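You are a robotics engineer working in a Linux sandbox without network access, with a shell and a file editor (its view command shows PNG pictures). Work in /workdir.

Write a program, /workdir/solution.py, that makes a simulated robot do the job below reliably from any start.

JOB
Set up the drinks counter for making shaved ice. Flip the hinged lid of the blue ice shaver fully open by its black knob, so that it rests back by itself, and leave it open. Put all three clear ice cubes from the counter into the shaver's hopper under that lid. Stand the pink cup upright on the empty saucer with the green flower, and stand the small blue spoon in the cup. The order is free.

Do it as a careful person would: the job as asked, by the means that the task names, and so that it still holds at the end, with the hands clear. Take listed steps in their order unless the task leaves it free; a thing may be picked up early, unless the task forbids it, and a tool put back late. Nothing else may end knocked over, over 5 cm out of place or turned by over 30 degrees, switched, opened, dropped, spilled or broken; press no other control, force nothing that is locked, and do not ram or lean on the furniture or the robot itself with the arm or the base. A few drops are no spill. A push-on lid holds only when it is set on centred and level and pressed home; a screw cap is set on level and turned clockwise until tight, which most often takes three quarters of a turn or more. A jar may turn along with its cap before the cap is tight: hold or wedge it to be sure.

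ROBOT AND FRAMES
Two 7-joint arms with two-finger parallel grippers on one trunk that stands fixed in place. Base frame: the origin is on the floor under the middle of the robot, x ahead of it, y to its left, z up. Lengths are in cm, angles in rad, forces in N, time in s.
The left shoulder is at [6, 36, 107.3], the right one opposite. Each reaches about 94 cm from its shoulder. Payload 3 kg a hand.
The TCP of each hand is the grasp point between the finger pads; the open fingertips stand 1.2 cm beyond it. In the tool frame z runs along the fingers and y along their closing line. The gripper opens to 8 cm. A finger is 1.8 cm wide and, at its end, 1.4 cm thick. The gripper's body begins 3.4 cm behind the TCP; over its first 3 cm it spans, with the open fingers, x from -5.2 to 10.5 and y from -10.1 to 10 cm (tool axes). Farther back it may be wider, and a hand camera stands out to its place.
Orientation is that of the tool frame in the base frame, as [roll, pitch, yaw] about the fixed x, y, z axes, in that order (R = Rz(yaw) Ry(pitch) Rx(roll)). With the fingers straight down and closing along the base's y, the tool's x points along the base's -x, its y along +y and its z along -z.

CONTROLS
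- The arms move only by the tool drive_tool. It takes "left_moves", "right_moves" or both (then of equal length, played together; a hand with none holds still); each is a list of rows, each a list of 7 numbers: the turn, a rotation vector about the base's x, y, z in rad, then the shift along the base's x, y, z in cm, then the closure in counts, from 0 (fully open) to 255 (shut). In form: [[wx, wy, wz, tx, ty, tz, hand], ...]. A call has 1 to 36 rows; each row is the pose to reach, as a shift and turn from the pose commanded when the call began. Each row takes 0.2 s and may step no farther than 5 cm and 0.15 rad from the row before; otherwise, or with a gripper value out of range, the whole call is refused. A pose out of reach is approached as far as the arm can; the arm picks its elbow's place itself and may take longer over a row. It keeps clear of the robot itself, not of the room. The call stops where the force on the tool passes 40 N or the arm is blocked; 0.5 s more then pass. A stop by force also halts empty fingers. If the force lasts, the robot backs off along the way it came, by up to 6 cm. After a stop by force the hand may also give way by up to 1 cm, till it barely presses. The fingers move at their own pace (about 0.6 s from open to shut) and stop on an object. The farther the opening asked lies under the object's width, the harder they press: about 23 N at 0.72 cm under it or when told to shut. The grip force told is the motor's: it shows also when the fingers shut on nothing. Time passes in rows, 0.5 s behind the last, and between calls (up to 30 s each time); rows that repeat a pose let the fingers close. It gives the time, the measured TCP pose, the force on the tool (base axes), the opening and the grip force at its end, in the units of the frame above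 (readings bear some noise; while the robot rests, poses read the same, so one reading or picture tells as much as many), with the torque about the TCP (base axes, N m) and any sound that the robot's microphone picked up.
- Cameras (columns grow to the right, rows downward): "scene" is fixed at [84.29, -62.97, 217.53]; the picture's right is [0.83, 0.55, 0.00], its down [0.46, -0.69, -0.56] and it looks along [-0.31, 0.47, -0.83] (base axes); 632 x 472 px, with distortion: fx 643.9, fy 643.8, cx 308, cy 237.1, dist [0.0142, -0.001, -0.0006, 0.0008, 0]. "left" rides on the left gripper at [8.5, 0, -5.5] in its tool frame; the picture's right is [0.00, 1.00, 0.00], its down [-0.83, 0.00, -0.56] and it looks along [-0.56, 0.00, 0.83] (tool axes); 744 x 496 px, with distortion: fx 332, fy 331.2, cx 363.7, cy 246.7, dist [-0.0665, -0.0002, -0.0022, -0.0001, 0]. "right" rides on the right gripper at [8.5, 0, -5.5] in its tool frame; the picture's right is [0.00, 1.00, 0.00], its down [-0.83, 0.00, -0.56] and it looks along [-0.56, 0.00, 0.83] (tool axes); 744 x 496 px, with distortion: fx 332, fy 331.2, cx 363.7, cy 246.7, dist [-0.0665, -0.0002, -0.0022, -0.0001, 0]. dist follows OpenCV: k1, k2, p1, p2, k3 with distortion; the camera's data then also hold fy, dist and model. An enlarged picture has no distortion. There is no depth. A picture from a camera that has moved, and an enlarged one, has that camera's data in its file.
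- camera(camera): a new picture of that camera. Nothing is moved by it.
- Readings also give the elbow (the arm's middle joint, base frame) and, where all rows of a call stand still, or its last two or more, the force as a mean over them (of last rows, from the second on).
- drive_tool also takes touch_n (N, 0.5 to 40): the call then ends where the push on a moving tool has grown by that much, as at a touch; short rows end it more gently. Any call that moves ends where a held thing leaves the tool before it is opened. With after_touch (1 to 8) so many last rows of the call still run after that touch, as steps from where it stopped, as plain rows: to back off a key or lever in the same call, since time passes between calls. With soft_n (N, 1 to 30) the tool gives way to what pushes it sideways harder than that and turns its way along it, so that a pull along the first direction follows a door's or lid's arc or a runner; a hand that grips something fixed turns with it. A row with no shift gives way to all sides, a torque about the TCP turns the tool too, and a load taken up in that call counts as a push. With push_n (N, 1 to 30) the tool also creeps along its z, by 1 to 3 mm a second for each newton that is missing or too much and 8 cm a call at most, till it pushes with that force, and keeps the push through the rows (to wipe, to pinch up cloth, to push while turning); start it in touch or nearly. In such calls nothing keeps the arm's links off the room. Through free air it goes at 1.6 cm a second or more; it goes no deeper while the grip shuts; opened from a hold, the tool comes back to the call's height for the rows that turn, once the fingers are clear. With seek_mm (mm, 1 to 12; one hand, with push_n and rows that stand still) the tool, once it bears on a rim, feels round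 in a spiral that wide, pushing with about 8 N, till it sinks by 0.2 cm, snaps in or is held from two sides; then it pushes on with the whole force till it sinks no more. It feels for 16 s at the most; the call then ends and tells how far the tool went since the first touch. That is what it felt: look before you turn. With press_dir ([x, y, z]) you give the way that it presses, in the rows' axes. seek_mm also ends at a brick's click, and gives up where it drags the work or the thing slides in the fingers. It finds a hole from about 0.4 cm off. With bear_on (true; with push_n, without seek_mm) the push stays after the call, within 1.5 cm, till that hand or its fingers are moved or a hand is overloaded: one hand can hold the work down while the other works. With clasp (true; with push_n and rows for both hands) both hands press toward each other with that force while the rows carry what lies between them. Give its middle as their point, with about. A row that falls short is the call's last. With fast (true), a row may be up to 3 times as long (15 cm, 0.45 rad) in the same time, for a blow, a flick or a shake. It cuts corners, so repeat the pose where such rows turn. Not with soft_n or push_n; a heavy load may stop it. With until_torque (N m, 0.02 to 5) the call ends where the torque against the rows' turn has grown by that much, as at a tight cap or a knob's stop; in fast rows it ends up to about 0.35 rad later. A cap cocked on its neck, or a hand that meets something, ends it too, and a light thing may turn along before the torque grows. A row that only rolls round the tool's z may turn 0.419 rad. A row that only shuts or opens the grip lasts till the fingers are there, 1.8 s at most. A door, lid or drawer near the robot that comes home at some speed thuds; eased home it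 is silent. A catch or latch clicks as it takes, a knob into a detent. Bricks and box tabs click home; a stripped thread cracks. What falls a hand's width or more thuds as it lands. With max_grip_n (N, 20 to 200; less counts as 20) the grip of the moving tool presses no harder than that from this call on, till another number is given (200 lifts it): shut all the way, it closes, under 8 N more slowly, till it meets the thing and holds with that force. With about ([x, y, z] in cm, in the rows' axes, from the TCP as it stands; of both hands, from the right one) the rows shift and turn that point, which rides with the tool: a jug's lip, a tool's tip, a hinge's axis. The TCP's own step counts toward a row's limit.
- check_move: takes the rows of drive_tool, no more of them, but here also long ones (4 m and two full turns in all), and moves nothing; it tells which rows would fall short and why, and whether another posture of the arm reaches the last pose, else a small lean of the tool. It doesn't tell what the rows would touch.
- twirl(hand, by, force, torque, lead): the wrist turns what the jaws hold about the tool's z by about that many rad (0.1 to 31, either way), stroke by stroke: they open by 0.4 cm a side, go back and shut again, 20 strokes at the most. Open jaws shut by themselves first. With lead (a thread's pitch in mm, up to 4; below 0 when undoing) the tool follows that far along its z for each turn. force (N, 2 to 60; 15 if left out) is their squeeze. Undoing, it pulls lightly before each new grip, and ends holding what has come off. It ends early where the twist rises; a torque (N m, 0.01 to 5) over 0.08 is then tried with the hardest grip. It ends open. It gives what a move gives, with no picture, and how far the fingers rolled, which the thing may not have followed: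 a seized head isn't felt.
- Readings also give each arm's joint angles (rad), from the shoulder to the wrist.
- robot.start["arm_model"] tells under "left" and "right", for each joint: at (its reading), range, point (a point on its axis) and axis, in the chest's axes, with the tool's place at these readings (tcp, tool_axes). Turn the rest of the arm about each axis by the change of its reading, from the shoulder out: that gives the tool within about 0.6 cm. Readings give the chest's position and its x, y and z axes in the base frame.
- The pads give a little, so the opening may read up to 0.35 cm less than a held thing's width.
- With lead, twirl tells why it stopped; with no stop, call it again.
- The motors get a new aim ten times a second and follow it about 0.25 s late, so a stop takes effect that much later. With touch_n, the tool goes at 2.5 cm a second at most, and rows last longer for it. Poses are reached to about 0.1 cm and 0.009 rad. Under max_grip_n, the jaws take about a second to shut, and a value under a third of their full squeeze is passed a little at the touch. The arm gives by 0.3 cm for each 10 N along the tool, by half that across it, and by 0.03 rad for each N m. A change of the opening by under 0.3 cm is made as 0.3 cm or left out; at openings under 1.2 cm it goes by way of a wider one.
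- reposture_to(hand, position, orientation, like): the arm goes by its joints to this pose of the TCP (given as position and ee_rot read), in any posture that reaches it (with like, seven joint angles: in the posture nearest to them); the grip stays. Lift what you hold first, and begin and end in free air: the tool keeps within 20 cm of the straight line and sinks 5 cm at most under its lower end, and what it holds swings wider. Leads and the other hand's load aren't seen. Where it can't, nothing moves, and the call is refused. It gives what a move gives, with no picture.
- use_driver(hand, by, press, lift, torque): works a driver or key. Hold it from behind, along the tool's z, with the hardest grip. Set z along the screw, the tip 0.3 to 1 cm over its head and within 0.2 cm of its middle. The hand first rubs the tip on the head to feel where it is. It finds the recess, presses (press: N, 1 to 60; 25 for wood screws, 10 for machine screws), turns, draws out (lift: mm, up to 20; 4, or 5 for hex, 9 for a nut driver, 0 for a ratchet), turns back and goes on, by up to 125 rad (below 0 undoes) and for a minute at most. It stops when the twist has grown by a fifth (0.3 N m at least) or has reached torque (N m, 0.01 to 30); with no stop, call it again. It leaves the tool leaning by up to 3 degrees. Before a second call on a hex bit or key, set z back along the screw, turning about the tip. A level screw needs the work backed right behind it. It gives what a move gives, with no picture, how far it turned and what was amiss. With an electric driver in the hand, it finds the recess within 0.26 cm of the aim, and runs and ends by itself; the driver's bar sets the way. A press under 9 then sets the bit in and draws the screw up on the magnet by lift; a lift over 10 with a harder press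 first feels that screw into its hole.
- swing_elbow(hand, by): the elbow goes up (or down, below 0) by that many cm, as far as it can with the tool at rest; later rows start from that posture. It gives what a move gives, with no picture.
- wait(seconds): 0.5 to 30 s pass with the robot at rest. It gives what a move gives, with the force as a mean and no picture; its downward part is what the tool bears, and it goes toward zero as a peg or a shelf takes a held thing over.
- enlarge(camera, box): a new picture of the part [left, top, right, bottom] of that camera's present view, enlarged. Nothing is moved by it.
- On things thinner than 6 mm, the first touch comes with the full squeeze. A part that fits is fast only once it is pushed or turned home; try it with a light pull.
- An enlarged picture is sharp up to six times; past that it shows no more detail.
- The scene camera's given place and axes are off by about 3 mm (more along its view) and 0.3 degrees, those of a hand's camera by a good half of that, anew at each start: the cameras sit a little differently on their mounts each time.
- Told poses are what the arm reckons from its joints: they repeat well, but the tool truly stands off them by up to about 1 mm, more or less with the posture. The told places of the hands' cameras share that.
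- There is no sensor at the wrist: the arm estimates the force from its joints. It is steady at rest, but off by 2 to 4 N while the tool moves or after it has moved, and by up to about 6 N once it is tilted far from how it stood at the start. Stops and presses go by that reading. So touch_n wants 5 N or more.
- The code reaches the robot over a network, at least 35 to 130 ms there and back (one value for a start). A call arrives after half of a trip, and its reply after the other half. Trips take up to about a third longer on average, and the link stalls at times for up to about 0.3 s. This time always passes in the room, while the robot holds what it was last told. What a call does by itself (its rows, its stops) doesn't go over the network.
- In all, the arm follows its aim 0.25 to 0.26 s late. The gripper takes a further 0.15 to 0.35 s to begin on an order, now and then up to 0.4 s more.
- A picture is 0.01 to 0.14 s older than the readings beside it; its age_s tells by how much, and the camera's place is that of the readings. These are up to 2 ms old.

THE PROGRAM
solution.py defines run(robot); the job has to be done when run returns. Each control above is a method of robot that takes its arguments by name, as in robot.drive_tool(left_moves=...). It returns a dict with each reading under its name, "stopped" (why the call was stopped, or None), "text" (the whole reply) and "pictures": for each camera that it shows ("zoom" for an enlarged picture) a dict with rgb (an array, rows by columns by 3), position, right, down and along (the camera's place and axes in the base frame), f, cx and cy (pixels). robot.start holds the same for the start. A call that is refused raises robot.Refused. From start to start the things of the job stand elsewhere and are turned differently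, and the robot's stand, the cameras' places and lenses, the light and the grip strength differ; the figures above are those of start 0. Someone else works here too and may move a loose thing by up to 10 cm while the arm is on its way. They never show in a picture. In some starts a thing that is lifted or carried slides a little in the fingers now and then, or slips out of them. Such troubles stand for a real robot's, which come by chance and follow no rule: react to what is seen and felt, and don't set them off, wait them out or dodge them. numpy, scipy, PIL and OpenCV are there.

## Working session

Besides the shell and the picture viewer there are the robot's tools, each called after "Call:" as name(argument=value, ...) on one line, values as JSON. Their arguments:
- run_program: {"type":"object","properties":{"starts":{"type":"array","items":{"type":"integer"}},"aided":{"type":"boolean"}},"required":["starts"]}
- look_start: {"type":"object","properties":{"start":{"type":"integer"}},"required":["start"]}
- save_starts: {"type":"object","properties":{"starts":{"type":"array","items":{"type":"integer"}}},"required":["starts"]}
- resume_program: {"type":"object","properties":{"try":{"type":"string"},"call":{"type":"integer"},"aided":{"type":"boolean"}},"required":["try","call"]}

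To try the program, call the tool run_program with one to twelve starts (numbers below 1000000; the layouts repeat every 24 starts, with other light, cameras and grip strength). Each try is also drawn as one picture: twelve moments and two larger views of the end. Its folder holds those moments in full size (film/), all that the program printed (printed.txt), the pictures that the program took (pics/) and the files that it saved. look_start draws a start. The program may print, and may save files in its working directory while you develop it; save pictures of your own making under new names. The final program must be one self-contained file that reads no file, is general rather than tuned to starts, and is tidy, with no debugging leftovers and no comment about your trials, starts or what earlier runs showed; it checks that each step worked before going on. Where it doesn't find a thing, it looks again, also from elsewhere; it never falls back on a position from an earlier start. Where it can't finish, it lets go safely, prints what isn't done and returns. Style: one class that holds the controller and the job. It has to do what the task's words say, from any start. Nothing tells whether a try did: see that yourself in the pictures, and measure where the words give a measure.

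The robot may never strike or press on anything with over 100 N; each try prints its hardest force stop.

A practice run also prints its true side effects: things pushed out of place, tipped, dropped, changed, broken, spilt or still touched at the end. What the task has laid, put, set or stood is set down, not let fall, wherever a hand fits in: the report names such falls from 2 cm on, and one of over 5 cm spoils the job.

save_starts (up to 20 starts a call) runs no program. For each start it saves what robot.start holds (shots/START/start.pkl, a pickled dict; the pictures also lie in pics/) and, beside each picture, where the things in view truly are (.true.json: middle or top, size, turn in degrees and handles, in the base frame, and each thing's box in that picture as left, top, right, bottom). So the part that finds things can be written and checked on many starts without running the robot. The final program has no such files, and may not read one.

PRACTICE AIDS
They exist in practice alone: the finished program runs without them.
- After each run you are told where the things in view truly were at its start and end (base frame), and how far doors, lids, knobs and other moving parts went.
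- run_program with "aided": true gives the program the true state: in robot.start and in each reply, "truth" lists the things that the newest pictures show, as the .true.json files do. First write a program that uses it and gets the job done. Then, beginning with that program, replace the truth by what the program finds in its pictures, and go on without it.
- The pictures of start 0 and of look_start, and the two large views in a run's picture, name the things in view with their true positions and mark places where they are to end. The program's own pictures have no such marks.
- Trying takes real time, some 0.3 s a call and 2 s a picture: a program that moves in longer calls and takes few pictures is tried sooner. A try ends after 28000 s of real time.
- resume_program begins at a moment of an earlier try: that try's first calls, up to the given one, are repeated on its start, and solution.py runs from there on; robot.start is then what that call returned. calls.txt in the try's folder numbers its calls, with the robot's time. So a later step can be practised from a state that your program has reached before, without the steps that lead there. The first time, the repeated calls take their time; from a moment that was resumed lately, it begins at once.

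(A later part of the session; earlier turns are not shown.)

```bash
cd /workdir && cat src/p2_arm.py
```

```text
class ShavedIceSetup:
    """The controller and the job. A step that goes wrong raises RuntimeError and is tried again."""

    def __init__(self, robot):
        self.robot = robot
        self.reading = robot.start
        self.random = np.random.default_rng(0)
        self.arms = {hand: self.arm_model(hand) for hand in HANDS}
        self.parked = {hand: self.rest_posture(hand) for hand in HANDS}
        self.aim = {hand: self.pose(hand) for hand in HANDS}
        self.opening = dict.fromkeys(HANDS, OPEN)
        self.load = dict.fromkeys(HANDS)
        self.mount = {hand: np.zeros(3) for hand in HANDS}
        self.front = self.end = self.shaver = self.grater = None
        self.saucer = self.cup = self.spoon = None
        self.lid = 0.0
        self.cubes, self.in_hopper, self.false_cubes = [], [], []
        self.loaded = 0

    # ---------------------------------------------------------------- kinematics

    def arm_model(self, hand):
        """The arm's joint points and axes and its tool pose, as they stand with all joints at zero."""
        told = self.robot.start["arm_model"][hand]
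        chest = np.array(self.robot.start["chest position"])
        points, axes = np.array(told["point"]) + chest, unit(told["axis"])
        tcp, tool = np.array(told["tcp"]) + chest, np.array(told["tool_axes"]).T
        for joint, angle in enumerate(told["at"]):
            back, pivot = turn(axes[joint], -np.degrees(angle)), points[joint].copy()
            points[joint:], axes[joint:] = (points[joint:] - pivot) @ back.T + pivot, axes[joint:] @ back.T
            tcp, tool = back @ (tcp - pivot) + pivot, back @ tool
        return {"points": points, "axes": axes, "cross": np.array([np.cross(np.eye(3), a) for a in axes]),
                "tcp": tcp, "tool": Rotation.from_matrix(tool).as_matrix(), "limits": np.array(told["range"]).T,
                "balls": points[5] + ARM_BALLS[:, 1:4] * [1, -SIDE[hand], 1]}

    def links(self, hand, joints):
        """Rotation and shift of each link away from the zero posture, and the tool pose."""
        arm = self.arms[hand]
        sin, cos = np.sin(joints)[..., None, None], np.cos(joints)[..., None, None]
        own = np.eye(3) + sin * arm["cross"] + (1 - cos) * (arm["cross"] @ arm["cross"])
        rotations, shifts = [np.eye(3)], [np.zeros(3)]
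        for joint, point in enumerate(arm["points"]):
            rotations.append(rotations[-1] @ own[..., joint, :, :])
            shifts.append(shifts[-1] + rotations[-2] @ point - rotations[-1] @ point)
        tool = rotations[-1] @ arm["tcp"] + shifts[-1], rotations[-1] @ arm["tool"]
        return np.stack(rotations[1:], -3), np.stack(shifts[1:], -2), tool

    def solve(self, hand, joints, positions, axes, rounds):
        """Least-motion IK, which is how the arm itself moves. Gives the joints and which of them fit."""
        arm = self.arms[hand]
        for left_to_do in range(rounds, -1, -1):
            rotations, shifts, (tcp, tool) = self.links(hand, joints)
            error = np.concatenate([(positions - tcp) / 50, turn_between(tool, axes)], -1)
            if not left_to_do:
                return joints, np.abs(error).max(-1) < 0.002
            along, at = apply(rotations, arm["axes"]), apply(rotations, arm["points"]) + shifts
            effect = np.concatenate([np.cross(along, tcp[..., None, :] - at) / 50, along], -1)
            damping = (1e-5 + 0.05 * np.sum(error ** 2, -1))[..., None, None] * np.eye(6)
            step = (effect @ np.linalg.solve(np.swapaxes(effect, -1, -2) @ effect + damping, error[..., None]))[..., 0]
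            step /= np.maximum(1, np.abs(step).max(-1, keepdims=True) / 0.5)
            joints = np.clip(joints + step, arm["limits"][0] + 0.08, arm["limits"][1] - 0.08)

    def seeds(self, hand, positions, axes):
        """Rough postures (n, k, 7), with the elbow in different places, that point at the poses."""
        arm = self.arms[hand]
        way = positions - arm["points"][0]
        joints = np.repeat(SEEDS[None], len(way), 0)
        joints[..., 0] -= SIDE[hand] * np.arctan2(way[:, 1], way[:, 0])[:, None]
        rotations, _, (_, tool) = self.links(hand, joints)
        roll = np.sum(turn_between(tool, axes[:, None]) * (rotations[..., 6, :, :] @ arm["axes"][6]), -1)
        middle = arm["limits"][:, 6].mean()
        joints[..., 6] = np.clip((roll - middle + np.pi) % (2 * np.pi) - np.pi + middle, *arm["limits"][:, 6])
        return joints

    def in_reach(self, hand, positions, axes):
        way = positions - WRIST_BACK * axes[..., 2] - self.arms[hand]["points"][0]
        along = np.sum(way * axes[..., 2], -1)
        across = np.sqrt(np.maximum(np.sum(way ** 2, -1) - along ** 2, 0))
        return np.hypot(along, across - WRIST_OFFSET) < WRIST_REACH

    def forearm(self, hand, joints):
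        """Centres of the forearm's balls, and the tool pose."""
        rotations, shifts, tool = self.links(hand, joints)
        link = ARM_BALLS[:, 0].astype(int)
        return apply(rotations[..., link, :, :], self.arms[hand]["balls"]) + shifts[..., link, :], tool

    def rest_posture(self, hand):
        """The posture in which the arm waits at its side, with its camera overlooking the counter."""
        pose = viewpoint(np.array([24.0, 46.0 * SIDE[hand], 141.0]), np.array([58.0, 0.0, COUNTER + 8]), -UP)
        return self.solve(hand, REST_POSTURE, *pose, 40)[0]

    def joints(self, hand):
        return np.array(self.reading[hand + "_joint angles"])

    def pose(self, hand):
        return (np.array(self.reading[hand + "_position"]),
                Rotation.from_euler("xyz", self.reading[hand + "_ee_rot"]).as_matrix())

    def width(self, hand):
        return self.reading[hand + "_grip_width"]

    @staticmethod
    def other(hand):
        return HANDS[1 - HANDS.index(hand)]

    # ---------------------------------------------------------------- the model of the room

    def lid_frame(self, angles):
        """The frame in which the lid, opened by these angles, has the coordinates of the shut lid."""
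        foot, axes = self.shaver
        swung = axes @ turn(LEFT, angles)
        return foot + axes @ HINGE - swung @ HINGE, swung

    def lid_plate(self, angle):
        return box([-5.4, -5.5, 26.05], [5.5, 5.5, 26.6], *self.lid_frame(angle))

    def solids(self, without=(), only=None):
        """Everything that stands on or behind the counter, as far as it is known."""
        parts = {"wall": [box([(self.front or 20.0) + COUNTER_DEPTH, -150, 0], [200, 150, 250])]}
        if self.shaver is not None:
            wall = box([HOPPER_HALF, -6.2, HOPPER_FLOOR - 1], [6.2, 6.2, 26])
            foot, axes = self.shaver
            parts["shaver"] = [box([-10, -9, 0], [10, 9, 1.5], foot, axes),
                               box([-6.2, -6.2, 15.4], [6.2, 6.2, HOPPER_FLOOR], foot, axes),
                               rod([0, -7.6, 16.5], [0, -7.6, 26.9], 1.0, foot, axes),
                               rod([0, -7.9, 26.5], [0, -16.6, 26.5], 1.6, foot, axes)]
            parts["legs"] = [rod([low[0], y, low[1]], [high[0], y, high[1]], 1.5, foot, axes) for y in (-6, 6)
                             for low, high in (((7, 0), (8.5, 9)), ((8.6, 8), (4.5, 16)))]
            parts["hopper"] = [(foot + a @ wall[0], a, wall[2], False) for a in axes @ turn(UP, np.arange(4) * 90)]
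            parts["lid"] = [self.lid_plate(self.lid), rod(KNOB - 2 * UP, KNOB + 0.6 * UP, 1.1, *self.lid_frame(self.lid))]
        if self.grater is not None:
            parts["grater"] = [rod([0, 0, 0], [0, 0, 3], 7, *self.grater), rod([0, 0, 0], [0, 0, 12], 3, *self.grater),
                               rod([-10.2, 0, 15.5], [3.2, 0, 15.5], 4.6, *self.grater),
                               box([-7.7, -3.7, 15], [-0.3, 3.7, 25.7], *self.grater),
                               box([3, -1.7, 14], [12.5, 1.7, 24.7], *self.grater)]
        if self.saucer is not None:
            parts["saucer"] = [rod([0, 0, 0], [0, 0, SAUCER_HEIGHT], SAUCER_RADIUS, self.saucer)]
        if self.cup is not None:
            parts["cup"] = [rod([0, 0, 0], [0, 0, CUP_HEIGHT], CUP_RIM, *self.cup)]
        if self.spoon is not None:
            parts["spoon"] = [box([-SPOON_HALF, -0.6, -0.2], [3, 0.6, 0.2], *self.spoon),
                              box([3, -1.4, -0.2], [SPOON_HALF, 1.4, 0.2], *self.spoon)]
        parts["cubes"] = [box(-CUBE_HALF, CUBE_HALF, *cube) for cube in self.cubes]
        return [solid for name, solids in parts.items() if name not in without and (only is None or name in only)
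                for solid in solids]

    def arm_solids(self, hand, joints):
        """Coarse solids round one arm, for the other arm to keep away from."""
        balls, (tcp, tool) = self.forearm(hand, joints)
        elbow, wrist = balls[:2].mean(0), balls[10]
        past = 5 * unit(wrist - elbow)
        return [rod(self.arms[hand]["points"][0] - 10 * UP, elbow, 11), rod(elbow - 2 * past, wrist + past, 11),
                box([-7, -12, -31], [13, 12, 3], tcp, tool)]

    def tool_balls(self, hand, width):
        load = self.load[hand]
        return hand_balls(width) if load is None else np.r_[hand_balls(width), load["balls"]]

    # ---------------------------------------------------------------- planning

    def choose(self, hands, path, cost, balls, solids, margin=0.35, floor=COUNTER + 0.3, lid=None, from_here=False):
        """Picks the best of a batch of strokes (n, m waypoints), with the arm and the posture for it.

        The balls ride on the tool and keep the margin from the solids. With lid, the angles (n, m)
        at which the lid stands on the way, they also keep out of the moving lid.
        """
        positions, axes = path
        best = None
        for hand in hands:
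            around = solids + self.arm_solids(self.other(hand), self.parked[self.other(hand)])
            queue = [i for i in np.argsort(cost) if self.in_reach(hand, positions[i], axes[i]).all()]
            ready, rounds_left = [], 3
            while queue and rounds_left and (best is None or cost[queue[0]] < best["cost"]):
                batch, queue = np.array(queue[:60]), queue[60:]
                points = placed(balls[:, :3], positions[batch], axes[batch])[:, int(from_here):]
                room = gaps(points, balls[:, 3], around).min(1) - margin
                fits = (room > 0) & ((points[..., 2] - balls[:, 3]).min((1, 2)) > floor)
                if lid is not None:
                    origins, frames = self.lid_frame(lid[batch])
                    as_shut = placed((points - origins[..., None, :]) @ frames, *self.shaver)
                    fits &= gaps(as_shut, balls[:, 3], [self.lid_plate(0.0)]).min(1) > -0.02
                ready += zip(batch[fits], cost[batch[fits]] + 1.5 * np.exp(-room[fits] / 0.7))
                if len(ready) >= 40 or not queue or (best and cost[queue[0]] >= best["cost"]):
                    plan = self.best_posture(hand, path, ready, around, from_here) if ready else None
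                    if plan and (best is None or plan["cost"] < best["cost"]):
                        best = plan
                    ready, rounds_left = [], rounds_left - (best is not None)
        return best

    def best_posture(self, hand, path, candidates, solids, from_here):
        """Follows the candidate strokes (index, cost) with the whole arm; gives the cheapest as a plan."""
        index, cost = (np.array(column) for column in zip(*candidates))
        now, limits = self.joints(hand), self.arms[hand]["limits"]
        joints = np.tile(now, (len(index), 1, 1))
        if not from_here:
            joints = np.concatenate([joints, self.seeds(hand, path[0][index, 0], path[1][index, 0])], 1)
        index, cost = np.repeat(index, joints.shape[1]), np.repeat(cost, joints.shape[1])
        trail = joints.reshape(-1, 1, 7)
        for step in range(path[0].shape[1]):
            joints, fits = self.solve(hand, trail[:, -1], path[0][index, step], path[1][index, step], 4 if step else 22)
            fits &= joints[:, 3] > 0.62
            if step:
                fits &= np.abs(joints - trail[:, -1]).max(1) < 0.45
            trail, index, cost = np.concatenate([trail, joints[:, None]], 1)[fits], index[fits], cost[fits]
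            if not len(index):
                return None
        trail = trail[:, 1:]
        room = gaps(self.forearm(hand, trail)[0], ARM_BALLS[:, 4], solids + [COUNTER_SOLID])
        room = room[:, int(from_here):].min(1) - 0.8
        slack = np.minimum(trail - limits[0], limits[1] - trail).min((1, 2))
        cost = (cost + 2 * np.exp(-room / 1.5) + 2 * np.exp(-slack / 0.15) + 0.25 * np.abs(trail[:, 0] - now).max(1)
                + 0.1 * np.abs(np.diff(trail, axis=1)).max(2, initial=0).sum(1) + 0.15 * np.abs(trail[:, 0, [2, 4]]).sum(1))
        if not np.any(room > 0):
            return None
        pick = np.argmin(np.where(room > 0, cost, np.inf))
        return {"hand": hand, "index": index[pick], "cost": cost[pick], "joints": trail[pick],
                "positions": path[0][index[pick]], "axes": path[1][index[pick]]}

    def route(self, hand, goal):
        """Postures that lead to the goal through free air, with straight lines of the joints between."""
        start, limits = self.joints(hand), self.arms[hand]["limits"]
        balls = self.tool_balls(hand, self.width(hand))
        radii = np.r_[balls[:, 3], ARM_BALLS[:, 4]]
        solids = self.solids() + self.arm_solids(self.other(hand), self.joints(self.other(hand))) + [COUNTER_SOLID]

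        def room(joints):
            forearm, tool = self.forearm(hand, joints)
            return gaps(np.concatenate([placed(balls[:, :3], *tool), forearm], -2), radii, solids)

        def passable(first, last):
            count = int(np.abs(last - first).max() / 0.03) + 3
            line = np.linspace(first, last, count)
            tcp = self.links(hand, line)[2][0]
            wanted = np.minimum(2.5, np.minimum(ends[0] + 4 * np.abs(line - start).max(1),
                                                ends[1] + 4 * np.abs(line - goal).max(1)) - 0.25)
            return (np.linalg.norm(tcp - np.linspace(tcp[0], tcp[-1], count), axis=1).max() < 17
                    and tcp[:, 2].min() > min(tcp[0, 2], tcp[-1, 2]) - 4
                    and (self.load[hand] is None or self.over_counter(tcp, 1.0).all()
                         or not self.over_counter(tcp[[0, -1]], 3.0).all())
                    and np.all(room(line[::5]) > wanted[::5]) and np.all(room(line) > wanted))

        ends = room(np.array([start, goal]))
        if passable(start, goal):
            return [goal]
        from_start, to_goal = [[start]], [[goal]]
        for spread in (0.12, 0.2, 0.3, 0.45, 0.6):
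            vias = start + self.random.uniform(0, 1, (120, 1)) * (goal - start) + self.random.normal(0, spread, (120, 7))
            vias = np.clip(vias, limits[0] + 0.15, limits[1] - 0.15)
            vias = vias[(room(vias) > 3) & (vias[:, 3] > 0.7) & (vias[:, 3] < 2.75)]
            detour = np.linalg.norm(vias - start, axis=1) + np.linalg.norm(vias - goal, axis=1)
            for via in vias[np.argsort(detour)][:40]:
                before = next((way + [via] for way in from_start[:4] if passable(way[-1], via)), None)
                after = next(([via] + way for way in to_goal[:4] if passable(via, way[0])), None)
                if before and after:
                    return before[1:] + after[1:]
                from_start += [before] if before else []
                to_goal += [after] if after else []
            from_start[1:] = sorted(from_start[1:], key=lambda way: np.linalg.norm(way[-1] - goal))
            to_goal[1:] = sorted(to_goal[1:], key=lambda way: np.linalg.norm(way[0] - start))
        raise RuntimeError("no free way for the %s arm" % hand)

    def over_counter(self, points, margin):
        return ((points[..., 0] > self.front + margin) & (points[..., 0] < self.front + COUNTER_DEPTH - margin)
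                & (points[..., 1] > self.end + margin))

    # ---------------------------------------------------------------- moving

    def settle(self, hand, reply, position, axes):
        """Takes in the reply to a move; tells whether the tool got to where it was sent."""
        self.reading = reply
        at, turned = self.pose(hand)
        arrived = (not reply["stopped"] and np.linalg.norm(at - position) < 0.6
                   and np.linalg.norm(turn_between(turned, axes)) < 0.05)
        self.aim[hand] = (position, axes) if arrived else (at, turned)
        return arrived

    def glide(self, hand, positions, axes, pace=3.0, **options):
        """Drives the tool through the waypoints, by at most pace cm a row. Tells whether it got through."""
        keys = [self.aim[hand]] + list(zip(np.reshape(positions, (-1, 3)), np.reshape(axes, (-1, 3, 3))))
        lengths = [max(np.linalg.norm(p1 - p0) / pace, np.linalg.norm(turn_between(r0, r1)) / min(0.14, 0.05 * pace))
                   for (p0, r0), (p1, r1) in zip(keys, keys[1:])]
        positions, axes = stroke(keys, [max(1, int(np.ceil(length - 0.02))) for length in lengths])
        closure = round(255 * (1 - self.opening[hand] / OPEN))
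        for first in range(1, len(positions), 36):
            part, (at, turned) = slice(first, first + 36), self.aim[hand]
            rows = np.c_[turn_between(turned, axes[part]), positions[part] - at]
            reply = self.robot.drive_tool(**{hand + "_moves": [row + [closure] for row in rows.tolist()]}, **options)
            if not self.settle(hand, reply, positions[part][-1], axes[part][-1]):
                return False
        return True

    def move(self, hand, positions, axes, pace=3.0, **options):
        if not self.glide(hand, positions, axes, pace, **options):
            raise RuntimeError("the %s hand was held up (%s)" % (hand, self.reading["stopped"] or "it fell short"))

    def grip(self, hand, opening):
        """Sends the fingers to this opening and gives the width at which they stop."""
        if opening != self.opening[hand]:
            self.opening[hand] = opening
            self.glide(hand, *self.aim[hand])
        return self.width(hand)

    def hop(self, hand, joints, splits=2):
        """Moves the joints straight to a posture; in halves, or by rows, where the arm refuses that."""
        position, axes = self.links(hand, joints)[2]
        try:
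            reply = self.robot.reposture_to(hand=hand, position=position.tolist(), like=joints.tolist(),
                                            orientation=Rotation.from_matrix(axes).as_euler("xyz").tolist())
        except self.robot.Refused:
            if not splits:
                return self.move(hand, *self.links(hand, np.linspace(self.joints(hand), joints, 4)[1:])[2])
            self.hop(hand, (self.joints(hand) + joints) / 2, splits - 1)
            return self.hop(hand, joints, splits - 1)
        if not self.settle(hand, reply, position, axes):
            raise RuntimeError("the %s arm was held up (%s)" % (hand, reply["stopped"] or "it fell short"))

    def travel(self, hand, goal):
        """Takes the arm through free air into a posture."""
        if np.abs(goal - self.joints(hand)).max() > 0.04:
            for joints in self.route(hand, goal):
                self.hop(hand, joints)

    def park(self, hand):
        self.travel(hand, self.parked[hand])

    def begin(self, plan, opening=None):
        """Parks the other arm and brings this one to the first pose of its plan."""
        if plan is None:
            raise RuntimeError("no clear motion was found")
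        hand = plan["hand"]
        self.park(self.other(hand))
        if opening is not None:
            self.grip(hand, opening)
        if np.abs(plan["joints"][0] - self.joints(hand)).max() < 0.06:
            self.move(hand, plan["positions"][0], plan["axes"][0])
        else:
            self.travel(hand, plan["joints"][0])
        return hand, plan["positions"], plan["axes"]

    def back_off(self, hand):
        """Draws the tool out of a tight place by the shortest way that gains room."""
        at, axes = self.aim[hand] = self.pose(hand)
        balls = self.tool_balls(hand, self.width(hand))
        solids = self.solids() + [COUNTER_SOLID]
        ways = np.r_[[-axes[:, 2], UP], unit(self.random.normal(size=(80, 3)) - axes[:, 2] + 0.5 * UP)]
        positions, turns = stroke([(at, axes), (at + 7 * ways, axes)], [7])
        room = gaps(placed(balls[:, :3], positions, turns), balls[:, 3], solids)
        if room[0, 0] > 2:
            return
        merit = np.minimum(room, 2.5).mean(1) + 3 * np.minimum(room.min(1) - room[:, 0], 0) + 0.3 * ways @ ways[0]
        best = np.argmax(np.where(self.in_reach(hand, positions, turns)[:, 1:].all(1), merit, -np.inf))
        self.glide(hand, positions[best, -1], axes, 1.5)
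```

```bash
cd /workdir && cat src/p4_job.py
```

```text
    # ---------------------------------------------------------------- taking and setting down

    def take(self, name, plan_grasp, look_again, widths, shape, feel_counter=False):
        """Goes to a thing, looks where it is now, grips it and lifts it. Gives the hand that holds it.

        plan_grasp gives a plan with the thing's frame, the grasp in it, the opening and where the fingers close;
        look_again finds the thing in the hand's picture and gives how far it was from that frame.
        """
        plan = plan_grasp()
        for _ in range(5):
            hand, _, _ = self.begin(plan, plan and plan["opening"])
            moved = look_again(hand, plan["frame"])
            seen_from, plan = self.aim[hand][0], plan_grasp()
            if plan and plan["hand"] == hand and moved < 2 and np.linalg.norm(plan["positions"][0] - seen_from) < 6:
                break
        else:
            raise RuntimeError("the %s does not stay where it was seen" % name)
        hand, positions, axes = self.begin(plan, plan["opening"])
        grasp = plan["closes"]
        if feel_counter:
            self.move(hand, positions[1:grasp], axes[1:grasp], 1.5, touch_n=8)
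            self.glide(hand, positions[grasp] - 0.5 * UP, axes[grasp], 0.5, touch_n=5)
            touched = self.pose(hand)[0][2] - positions[grasp][2]
            if touched > 0.3:
                raise RuntimeError("the fingers landed on something above the counter")
            self.move(hand, positions[grasp] + (touched + 0.06) * UP, axes[grasp])
        else:
            self.move(hand, positions[1:grasp + 1], axes[1:grasp + 1], 1.5, touch_n=8)
        if not widths[0] < self.grip(hand, 0.0) < widths[1]:
            self.grip(hand, plan["opening"])
            self.glide(hand, positions[grasp::-1], axes[grasp::-1], 1.5)
            raise RuntimeError("the fingers did not close on the %s" % name)
        self.hold(hand, name, plan["grasp"], shape, widths)
        if name == "cube":
            self.cubes = [cube for cube in self.cubes if cube is not plan["frame"]]
        else:
            setattr(self, name, None)
        self.carry(hand, positions[grasp + 1:plan["lifted"] + 1], axes[grasp + 1:plan["lifted"] + 1], 1.5)
        return hand

    def hold(self, hand, name, grasp, shape, widths):
        """Notes that the hand holds a thing; the grasp is the tool's pose in the thing's frame."""
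        self.load[hand] = {"name": name, "grasp": grasp, "shape": shape, "widths": widths,
                           "balls": np.c_[placed(shape[:, :3], *inverse(grasp)), shape[:, 3]]}

    def held_frame(self, hand):
        return compose(self.pose(hand), inverse(self.load[hand]["grasp"]))

    def check_hold(self, hand):
        load = self.load[hand]
        if not load["widths"][0] < self.width(hand) < load["widths"][1]:
            self.load[hand] = None
            raise RuntimeError("the %s slipped out of the fingers" % load["name"])

    def carry(self, hand, positions, axes, pace, **options):
        try:
            self.move(hand, positions, axes, pace, **options)
        finally:
            self.check_hold(hand)

    def let_go(self, hand, opening):
        """Opens the fingers and gives the frame in which the thing was left."""
        frame = self.held_frame(hand)
        self.grip(hand, opening)
        self.load[hand] = None
        return frame

    def carry_keys(self, frame, grasp, spot, swing, bend, height):
        """Key poses of the tool that lift a thing, carry it round a bend and stand it level on a spot."""
        final = turn(UP, swing) @ levelled(frame[1])
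        start, end = (np.where(UP > 0, COUNTER + height[:, None], p) for p in (frame[0], spot))
        middle = (start + end) / 2 - bend[:, None] * AHEAD
        middle[:, 0] = np.maximum(middle[:, 0], self.front + 5)
        halfway = turn(UP, swing / 2) @ levelled(frame[1])
        keys = [frame, (start, frame[1]), (middle, halfway), (end, final), (spot, final)]
        return [compose(key, grasp) for key in keys]

    def bring_over(self, hand, spots, spot_cost, without=()):
        """Carries the held thing until it hangs level over one of the spots. Gives the pose that sets it down."""
        load, frame = self.load[hand], self.held_frame(hand)
        lowest = -np.min(load["shape"][:, 2] - load["shape"][:, 3])
        heights = np.array([3.2, 5.0, 9.0, 15.0]) + lowest
        which, swing, bend, height = combinations(range(len(spots)), np.arange(-120, 121, 20), [0, 8, 16], heights)
        which = which.astype(int)
        keys = self.carry_keys(frame, load["grasp"], spots[which], swing, bend, height)
        cost = spot_cost[which] + 0.004 * np.abs(swing) + 0.04 * bend + 0.2 * np.abs(height - heights[1])
        if load["name"] == "spoon":
            cost += 4 * np.maximum(0.4 - (turn(UP, swing) @ frame[1])[:, 0, 0], 0)
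        plan = self.choose([hand], stroke(keys, [2, 10, 10, 3]), cost, self.tool_balls(hand, 3.0),
                           self.solids(without), floor=COUNTER - 0.5, from_here=True)
        if plan is None:
            raise RuntimeError("no clear way was found for the " + load["name"])
        corners = [2, 12, 22] if np.linalg.norm(plan["positions"][22] - plan["positions"][2]) < 3 else slice(2, 23)
        self.carry(hand, plan["positions"][corners], plan["axes"][corners], 3.6)
        return plan["positions"][-1], plan["axes"][-1]

    def set_down(self, hand, position, axes, opening):
        """Lowers the held thing until it is felt to stand, lets go and draws back. Gives its frame."""
        self.carry(hand, position + 1.5 * UP, axes, 1.5, touch_n=8)
        self.glide(hand, position - 0.6 * UP, axes, 0.6, touch_n=5)
        self.check_hold(hand)
        frame = self.let_go(hand, opening)
        self.glide(hand, self.aim[hand][0] - 5.5 * unit(axes[:, 2] - 0.5 * UP), axes, 1.5)
        return frame

    def put_aside(self, hand, near):
        """Stands the held thing on a free part of the counter, as near to the given place as may be.

        A spoon is laid with its bowl away from the robot, where its handle is easiest to take.
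        """
        load = self.load[hand]
        x, y = combinations(self.front + np.arange(9, 36, 3), np.arange(self.end + 9, 40, 3))
        spots = np.c_[x, y, np.full(len(x), COUNTER - np.min(load["shape"][:, 2] - load["shape"][:, 3]))]
        size = np.linalg.norm(load["shape"][:, :2], axis=1).max()
        room = gaps(spots[:, None], size, self.solids(), cap=9.0)
        cost = np.where(room > 2, 0.1 * np.linalg.norm(spots[:, :2] - near[:2], axis=1) - 0.3 * room, np.inf)
        best = np.argsort(cost)[:6]
        position, axes = self.bring_over(hand, spots[best], cost[best])
        at, turned = self.set_down(hand, position, axes, self.width(hand) + 2)
        frame = np.r_[at[:2], spots[0, 2]], levelled(turned)
        if load["name"] == "cube":
            self.cubes.append(frame)
        else:
            setattr(self, load["name"], frame)

    # ---------------------------------------------------------------- the lid

    def open_lid(self):
        self.inspect_shaver()
        if self.lid < LID_STAYS - 8:
            self.swing_lid()
            self.inspect_shaver()
        if LID_STAYS - 8 <= self.lid < LID_OPEN - 3:
            self.press_lid_back()
            self.inspect_shaver()
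        if self.lid < LID_OPEN - 3:
            raise RuntimeError("the lid stands at only %.0f degrees" % self.lid)

    def plan_swing(self):
        """A stroke that pinches the knob and swings the lid back as far as the arm can follow.

        The round knob pivots between the fingers, so the hand need not turn as far as the lid.
        """
        count, draw = 12000, self.random.uniform
        last = np.minimum(draw(LID_STAYS, LID_OPEN + 14, count), LID_OPEN + 3)
        bearing, flip = draw(-30, 100, count), 180.0 * self.random.integers(2, size=count)
        first_lean, last_lean = draw(0, 55, count), draw(55, 115, count)
        share = np.linspace(0, 1, 15)
        angles = self.lid + (last[:, None] - self.lid) * share
        lean = first_lean[:, None] + (last_lean - first_lean)[:, None] * share
        in_lid = turn(UP, bearing)[:, None] @ turn(LEFT, -lean) @ turn(UP, flip)[:, None] @ FINGERS_DOWN
        positions, axes = compose(self.lid_frame(angles), (KNOB + 0.15 * UP - 0.3 * in_lid[..., 2], in_lid))
        way_in = stroke([(positions[:, 0] - 5 * axes[:, 0, :, 2], axes[:, 0]), (positions[:, 0], axes[:, 0])], [3])
        away = (positions[:, -1] - draw(3, 9, (count, 1)) * axes[:, -1, :, 2]
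                + draw(0, 3, (count, 1)) * self.lid_frame(last)[1][..., 2])
        nod = turn(axes[:, -1, :, 1], draw(-25, 25, count))
        way_out = stroke([(positions[:, -1], axes[:, -1]), (away, nod @ axes[:, -1])], [4])
        path = tuple(np.concatenate([a[:, :-1], b, c[:, 1:]], 1) for a, b, c in zip(way_in, (positions, axes), way_out))
        lid = np.pad(angles, ((0, 0), (3, 4)), "edge")
        cost = 0.12 * (LID_OPEN + 3 - last) + 1.0 * (last < LID_OPEN + 3) + 0.004 * np.abs(bearing) + 0.3 * (flip > 0)
        balls = hand_balls(KNOB_WIDTH + 1.5)
        ends = gaps(placed(placed(balls[:, :3], *compose(inverse(self.lid_frame(last)), (away, path[1][:, -1]))),
                           *self.shaver), balls[:, 3], [self.lid_plate(0.0)])
        keep = ends > 1.2
        balls[:, 3] += 0.25
        plan = self.choose(HANDS, (path[0][keep], path[1][keep]), cost[keep], balls, self.solids(without=["lid"]),
                           margin=0.2, lid=lid[keep])
        return plan and dict(plan, last=last[keep][plan["index"]])

    def swing_lid(self):
        plan = self.plan_swing()
        hand, positions, axes = self.begin(plan, KNOB_WIDTH + 1.8)
        planned_for = self.shaver
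        if self.look_again_at_shaver(hand) > 1:
            raise RuntimeError("the shaver is not where it was seen")
        positions, axes = compose(self.shaver, compose(inverse(planned_for), (positions, axes)))
        self.move(hand, positions[1:4], axes[1:4], 1.7, touch_n=8)
        if self.grip(hand, KNOB_WIDTH - 0.4) < KNOB_WIDTH - 0.25:
            raise RuntimeError("the fingers did not close on the knob")
        self.move(hand, positions[4:16], axes[4:16], 1.5)
        self.glide(hand, positions[16:18], axes[16:18], 1.0, touch_n=8)
        self.lid = min(plan["last"], LID_OPEN)
        self.grip(hand, KNOB_WIDTH + 1.5)
        self.move(hand, positions[18:], axes[18:], 1.5)

    def plan_press(self):
        """A stroke that lays the shut fingertips against the lid and eases it back onto its stop."""
        radius, across, pitch, bearing, roll = combinations([7.5, 9.0], [-2, 0, 2], [35, 50, 65, 80], [-35, -15, 0, 15, 35],
                                                            [-90, -45, 0, 45, 90, 180])
        axes = self.shaver[1] @ turn(UP, bearing) @ turn(LEFT, -pitch) @ turn(UP, roll) @ FINGERS_DOWN
        angles = np.linspace(self.lid - 22, LID_OPEN + 3, 8)
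        origins, frames = self.lid_frame(angles)
        normals = frames[:, :, 2]
        balls = hand_balls(0.0)
        foremost = np.einsum("nij,pj,mi->nmp", axes, balls[balls[:, 2] > 1, :3], normals).max(-1)
        touch = np.c_[HINGE[0] - radius, across, np.full(len(radius), 26.05)]
        positions = origins + apply(frames, touch[:, None]) - (foremost[..., None] + 0.001) * normals
        path = positions, np.repeat(axes[:, None], len(angles), 1)
        cost = 0.01 * np.abs(pitch - 65) + 0.1 * np.abs(across) + 0.003 * np.abs(roll)
        return self.choose(HANDS, path, cost, balls, self.solids(without=["lid"]),
                           lid=np.tile(np.maximum(angles, self.lid), (len(cost), 1)))

    def press_lid_back(self):
        hand, positions, axes = self.begin(self.plan_press(), 0.0)
        self.glide(hand, positions[1:], axes[1:], 0.8, touch_n=6)
        self.lid = LID_OPEN
        self.move(hand, positions[0], axes[0], 2.0)

    # ---------------------------------------------------------------- the ice

    def load_ice(self):
        """Puts one more cube into the hopper."""
        if self.lid < LID_OPEN - 10:
            raise RuntimeError("the lid is not open")
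        if not self.cubes:
            self.search_cubes()
            if self.loaded == CUBES:
                return
        shape = as_balls(cube_corners())
        level = np.array([0.0, 0.0, 0.55]), turn(LEFT, -15.0) @ FINGERS_DOWN
        trial = {hand: self.plan_release(hand, level, 4.0) for hand in HANDS}
        good = [hand for hand in HANDS if trial[hand] and trial[hand]["fall"] < 2]
        good = good or [hand for hand in HANDS if trial[hand]]
        hand = self.take("cube", lambda: self.plan_cube_grasp(good) or self.plan_cube_grasp(HANDS),
                         self.look_again_at_cube, (2.2, 3.2), shape)
        plan = self.plan_release(hand, self.load[hand]["grasp"], 4.5)
        if hand not in good and (plan is None or plan["fall"] > 2.3):
            self.put_aside(hand, self.shaver[0] - 22 * AHEAD + 8 * LEFT)
            return
        try:
            _, positions, axes = self.begin(plan)
        finally:
            self.check_hold(hand)
        if self.look_again_at_shaver(hand) > 1:
            raise RuntimeError("the shaver is not where it was seen")
        self.glide(hand, positions[-1], axes[-1], 1.5, touch_n=6)
        self.check_hold(hand)
        height = placed(cube_corners(), *self.held_frame(hand))[:, 2].min() - COUNTER - HOPPER_FLOOR
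        if height > 3.4:
            self.carry(hand, positions[0], axes[0], 1.5)
            raise RuntimeError("the cube did not get down into the hopper")
        frame = self.let_go(hand, self.width(hand) + 0.6)
        self.loaded += 1
        self.in_hopper.append((np.r_[frame[0][:2], COUNTER + HOPPER_FLOOR + CUBE_HALF[2]], levelled(frame[1])))
        self.move(hand, positions[0], axes[0], 1.5)
        self.inspect_hopper()

    def plan_cube_grasp(self, hands):
        """The best grasp on any cube that lies about: across two faces, leaning as need be.

        In tight places the fingers open less, or the hand stands aside and the fingers draw the cube in.
        """
        for opening, shifts in ((5.0, [0]), (4.1, [0]), (OPEN, [-1.9, 1.9])):
            face, twist, pitch, roll, steep, shift = combinations([0, 90, 180, 270], [0, -14, 14], np.arange(-50, 51, 10),
                                                                  [0, -12, 12], [0, 1], shifts)
            square = turn(UP, face) @ turn(LEFT, pitch) @ FINGERS_DOWN
            in_cube = turn(UP, face + twist) @ turn(AHEAD, roll) @ turn(LEFT, pitch) @ FINGERS_DOWN
            cost = (pitch / 40) ** 2 + np.abs(twist) / 10 + np.abs(roll) / 7 + 0.2 * steep
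            back = 0.55 + 0.0035 * np.abs(pitch)[:, None]
            plans = []
            for cube in self.cubes:
                at, axes = compose(cube, (shift[:, None] * in_cube[..., 1] - back * in_cube[..., 2], in_cube))
                above = at + 7.5 * unit(steep[:, None] * 1.5 * UP - axes[..., 2])
                others = [box(-CUBE_HALF, CUBE_HALF, *c) for c in self.cubes if c is not cube]
                plan = self.choose(hands, stroke([(above, axes), (at, axes)], [4]), cost, hand_balls(opening),
                                   self.solids(without=["cubes"]) + others, floor=COUNTER + 0.15)
                if plan:
                    i = plan["index"]
                    there_and_back = {key: np.r_[plan[key], plan[key][-2::-1]] for key in ("positions", "axes")}
                    plans.append(dict(plan, frame=cube, grasp=(-back[i] * square[i, :, 2], square[i]), opening=opening,
                                      closes=4, lifted=8, **there_and_back))
                    if plan["cost"] < 2.5 and cube is self.cubes[0]:
                        break
            if plans:
                best = min(plans, key=lambda plan: plan["cost"])
                self.cubes.sort(key=lambda cube: cube is not best["frame"])
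                return best
        return None

    def plan_release(self, hand, grasp, most_fall):
        """A stroke that lowers a held cube as deep into the hopper as the hand will go, filling it from the back."""
        count, draw = 1500, self.random.uniform
        bearing, flip = draw(-55, 55, count), 180.0 * (draw(0, 1, count) < 0.3)
        lean = turn(AHEAD, draw(-5, 5, count)) @ turn(LEFT, -draw(-8, 38, count))
        axes = self.shaver[1] @ turn(UP, bearing) @ lean @ turn(UP, flip) @ FINGERS_DOWN
        cube_at, cube_axes = inverse(grasp)
        corners = placed(cube_corners(), cube_at, cube_axes)
        balls = np.r_[hand_balls(2 * CUBE_HALF[0] + 0.6), as_balls(corners, -0.1)]
        spot = draw(-3.1, 3.1, (count, 1)) * heading(bearing) + draw(-0.8, 0.8, (count, 1)) * heading(bearing + 90)
        lowest = self.shaver[0] + spot @ self.shaver[1].T - apply(axes, cube_at)
        lowest[:, 2] = COUNTER + HOPPER_FLOOR - placed(corners, np.zeros(3), axes)[..., 2].min(1)
        falls = np.arange(most_fall, 0.4, -0.25)
        points = placed(balls[:, :3], lowest[:, None] + falls[:, None] * UP, axes[:, None])
        clear = np.logical_and.accumulate(gaps(points, balls[:, 3], self.solids(), cap=1.0) > 0.37, axis=1)
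        fall = falls[np.maximum(clear.sum(1) - 1, 0)]
        low = lowest + fall[:, None] * UP
        middle = low + apply(axes, cube_at)
        crowd = sum(np.maximum(3.2 - np.linalg.norm(middle[:, :2] - other[:2], axis=1), 0) for other, _ in self.in_hopper)
        tipped = 1 - np.abs((axes @ cube_axes)[:, 2]).max(1)
        depth = {0: -0.6, 1: 0.3}.get(len(self.in_hopper), 0) * spot[:, 0]
        cost = 0.3 * fall + 4 * np.maximum(fall - 1.8, 0) + 1.5 * crowd + 3 * tipped + depth
        keep = np.flatnonzero(clear[:, 0])
        if not len(keep):
            return None
        path = stroke([(lowest[keep] + 8.5 * UP, axes[keep]), (low[keep], axes[keep])], [6])
        plan = self.choose([hand], path, cost[keep], balls, self.solids())
        return plan and dict(plan, fall=fall[keep[plan["index"]]])

    # ---------------------------------------------------------------- the cup

    def cup_is_set(self):
        return (self.cup is not None and self.saucer is not None and self.cup[1][2, 2] > 0.98
                and np.linalg.norm(self.cup[0][:2] - self.saucer[:2]) < 1.5)

    def plan_cup_grasp(self):
        """A pinch of the cup's wall from which the cup can be carried to the saucer."""
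        slope = np.degrees(np.arctan2(CUP_RIM - CUP_FOOT, CUP_HEIGHT))
        bearing, flip, pitch, swing, bend, height = combinations(np.arange(0, 360, 20), [0, 180], [0, -25, 25],
                                                                 np.arange(-120, 121, 30), [0, 8, 16], [3.2, 6])
        wall = turn(UP, bearing) @ turn(AHEAD, -slope)
        grasp = (apply(wall, -1.6 * UP) + apply(turn(UP, bearing), np.array([0, CUP_RIM - 0.15, CUP_HEIGHT])),
                 wall @ turn(LEFT, pitch) @ turn(UP, flip) @ FINGERS_DOWN)
        keys = self.carry_keys(self.cup, grasp, self.saucer + SAUCER_WELL * UP, swing, bend, height)
        at, axes = keys[0]
        path = stroke([(at + 7 * compose(self.cup, (at, wall))[1][..., 2], axes)] + keys, [3, 2, 10, 10, 3])
        cost = np.abs(pitch) / 25 + 0.004 * np.abs(swing) + 0.04 * bend
        rim = np.r_[circle(CUP_RIM, CUP_HEIGHT, 12), circle(CUP_FOOT, 0, 8)]
        solids = self.solids(without=["cup", "saucer"])
        carried = placed(rim, *compose(path, inverse((grasp[0][:, None], grasp[1][:, None]))))[:, 5:]
        cost = np.where(gaps(carried, 0.0, solids, cap=1.0).min(1) > 0.5, cost, cost + 50)
        plan = self.choose(HANDS, path, cost, hand_balls(3.0), solids)
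        return plan and dict(plan, frame=self.cup, grasp=(grasp[0][plan["index"]], grasp[1][plan["index"]]),
                             opening=3.0, closes=3, lifted=5)

    def set_cup(self):
        self.find_tableware(self.overview())
        if self.cup_is_set():
            return
        shape = as_balls(np.r_[circle(CUP_RIM, CUP_HEIGHT, 16), circle(4.1, 3.3, 12), circle(CUP_FOOT, 0, 12)])
        hand = self.take("cup", self.plan_cup_grasp, self.look_again_at_cup, (0.1, 1.2), shape)
        for _ in range(4):
            aimed_at = self.saucer
            position, axes = self.bring_over(hand, (aimed_at + SAUCER_WELL * UP)[None], np.zeros(1), without=["saucer"])
            self.look_at_cup_and_saucer(hand)
            if np.linalg.norm(self.saucer - aimed_at) < 2 and self.held_frame(hand)[1][2, 2] > 0.95:
                break
        else:
            raise RuntimeError("the saucer does not stay where it was seen")
        upright = self.saucer + SAUCER_WELL * UP, levelled(self.held_frame(hand)[1])
        position, axes = compose(upright, self.load[hand]["grasp"])
        self.carry(hand, np.r_[position[:2], self.aim[hand][0][2]], axes, 1.0)
        self.cup = self.set_down(hand, position, axes, 3.0)
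        self.inspect_cup()
        if not self.cup_is_set():
            raise RuntimeError("the cup does not stand in the middle of the saucer")

    # ---------------------------------------------------------------- the spoon

    def spoon_is_in_cup(self):
        return (self.spoon is not None and self.cup is not None and self.spoon[1][2, 0] < -0.5
                and np.linalg.norm(self.spoon[0][:2] - self.cup[0][:2]) < CUP_RIM)

    def plan_stand(self, hand, grasp):
        """A stroke that lowers the held spoon, bowl first, to just above where it will lean in the cup."""
        bearing, slope, roll, rise = combinations(np.arange(0, 360, 15), [45, 53], [0, -20, 20], [1, 0])
        axes = turn(UP, bearing) @ turn(LEFT, slope) @ turn(AHEAD, roll)
        outward = (2.2 - 0.11 * (slope - 45))[:, None] * heading(bearing)
        frames = [(self.cup[0] + (CUP_FLOOR + lift) * UP + share * outward - SPOON_HALF * axes[..., 0], axes)
                  for share, lift in ((0.45, 8.5), (0.8, 2), (1, 0.3))]
        keys = [compose(frame, grasp) for frame in frames]
        at, turned = keys[-1]
        path = stroke(keys + [(at + 6 * unit(rise[:, None] * UP - turned[..., 2]), turned)], [3, 2, 3])
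        room = gaps(placed(SPOON_BALLS[:, :3], *stroke(frames, [3, 2])), SPOON_BALLS[:, 3], self.solids(["cup", "saucer"]))
        cost = (slope - 45) / 8 + np.abs(roll) / 25 + 0.1 * rise + 50 * (room.min(1) < 0.5)
        plan = self.choose([hand], path, cost, hand_balls(2.6), self.solids(without=["spoon"]))
        return plan if plan and plan["cost"] < 50 else None

    def plan_spoon_grasp(self):
        """A pinch of the spoon's handle, if possible one with which it can then be stood in the cup."""
        along, lean, flip = combinations([-3.5, -4.8], [0, 12, 25, 38, -15, -30, -45], [0, 180])
        in_spoon = turn(LEFT, -lean) @ turn(UP, flip) @ FINGERS_DOWN
        tips = placed(np.array([[-0.9, 0, 1.2], [0.9, 0, 1.2]]), np.zeros(3), in_spoon)
        grasp = np.c_[along - tips[..., 0].mean(1), np.zeros(len(tips)), -0.2 - tips[..., 2].min(1)], in_spoon
        at, axes = compose(self.spoon, grasp)
        path = stroke([(at + 8 * unit(UP - axes[..., 2]), axes), (at + 1.2 * UP, axes), (at, axes), (at + 4 * UP, axes)],
                      [3, 1, 2])
        plans = []
        for hand, i in itertools.product(HANDS, range(len(lean))):
            cost = np.array([abs(lean[i] - 8) / 25 + 0.3 * (along[0] - along[i])])
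            plan = self.choose([hand], (path[0][i:i + 1], path[1][i:i + 1]), cost, hand_balls(2.8),
                               self.solids(without=["spoon"]), floor=COUNTER - 0.3)
            if plan:
                plans.append(dict(plan, frame=self.spoon, grasp=(grasp[0][i], grasp[1][i]), opening=2.8, closes=4, lifted=6))
        plans.sort(key=lambda plan: plan["cost"])
        return next((plan for plan in plans if self.plan_stand(plan["hand"], plan["grasp"])), plans[0] if plans else None)

    def stand_spoon(self):
        self.find_tableware(self.overview())
        if not self.cup_is_set():
            raise RuntimeError("the cup is not on the saucer")
        if self.spoon_is_in_cup():
            return
        hand = self.take("spoon", self.plan_spoon_grasp, self.look_again_at_spoon, (0.3, 1.4), SPOON_BALLS, feel_counter=True)
        for _ in range(4):
            plan = self.plan_stand(hand, self.load[hand]["grasp"])
            if plan is None:
                self.put_aside(hand, np.array([self.front + 15, 0.0]))
                return
            try:
                _, positions, axes = self.begin(plan)
            finally:
                self.check_hold(hand)
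            if self.look_at_spoon_and_cup(hand) < 0.4:
                break
        self.glide(hand, positions[1:6], axes[1:6], 1.2, touch_n=6)
        self.check_hold(hand)
        tip = placed(SPOON_HALF * AHEAD[None], *self.held_frame(hand))[0]
        if tip[2] > self.cup[0][2] + 2.5:
            self.carry(hand, positions[0], axes[0], 1.5)
            raise RuntimeError("the spoon did not get down into the cup")
        self.spoon = self.let_go(hand, 2.6)
        self.move(hand, positions[6:], axes[6:], 1.5)
        self.inspect_cup()
        if not self.spoon_is_in_cup():
            raise RuntimeError("the spoon does not stand in the cup")

    # ---------------------------------------------------------------- the job

    def parts(self):
        """The parts of the job: what each is called, whether it holds now, and the step that works on it."""
        return [("the lid is fully open", self.lid >= LID_OPEN - 3, self.open_lid),
                ("all ice cubes are in the hopper", self.loaded >= CUBES, self.load_ice),
                ("the cup stands on the saucer", self.cup_is_set(), self.set_cup),
                ("the spoon stands in the cup", self.spoon_is_in_cup(), self.stand_spoon)]

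    def attempt(self, step):
        """Runs a step; after a setback, frees the hands. Tells whether the step went through."""
        try:
            step()
            return True
        except (RuntimeError, self.robot.Refused) as setback:
            print("Setback: %s." % setback)
        for hand in HANDS:
            try:
                self.free(hand)
            except (RuntimeError, self.robot.Refused) as setback:
                print("Setback while freeing the %s hand: %s." % (hand, setback))
        return False

    def free(self, hand):
        """Sets down what the hand holds and takes it out into the open."""
        if self.load[hand] is None and self.reading[hand + "_grip_force"] > 3:
            self.grip(hand, min(OPEN, self.width(hand) + 1.5))
        self.back_off(hand)
        if self.load[hand] is not None:
            self.put_aside(hand, self.held_frame(hand)[0])

    def clear_hands(self):
        for hand in HANDS:
            self.free(hand)
            self.park(hand)

    def run(self):
        if any(self.attempt(self.survey) for _ in range(3)):
            setbacks = [0] * len(self.parts())
            for _ in range(40):
                open_parts = [(setbacks[i] // 2, i, step) for i, (_, done, step) in enumerate(self.parts())
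                              if not done and setbacks[i] < 8]
                if open_parts:
                    _, i, step = min(open_parts)
                    setbacks[i] += not self.attempt(step)
                    continue
                self.attempt(self.final_look)
                if all(done or failed >= 8 for (_, done, _), failed in zip(self.parts(), setbacks)):
                    break
        self.attempt(self.clear_hands)
        for name, done, _ in self.parts():
            print(("Done: %s." if done else "NOT DONE: %s.") % name)


def run(robot):
    ShavedIceSetup(robot).run()
```

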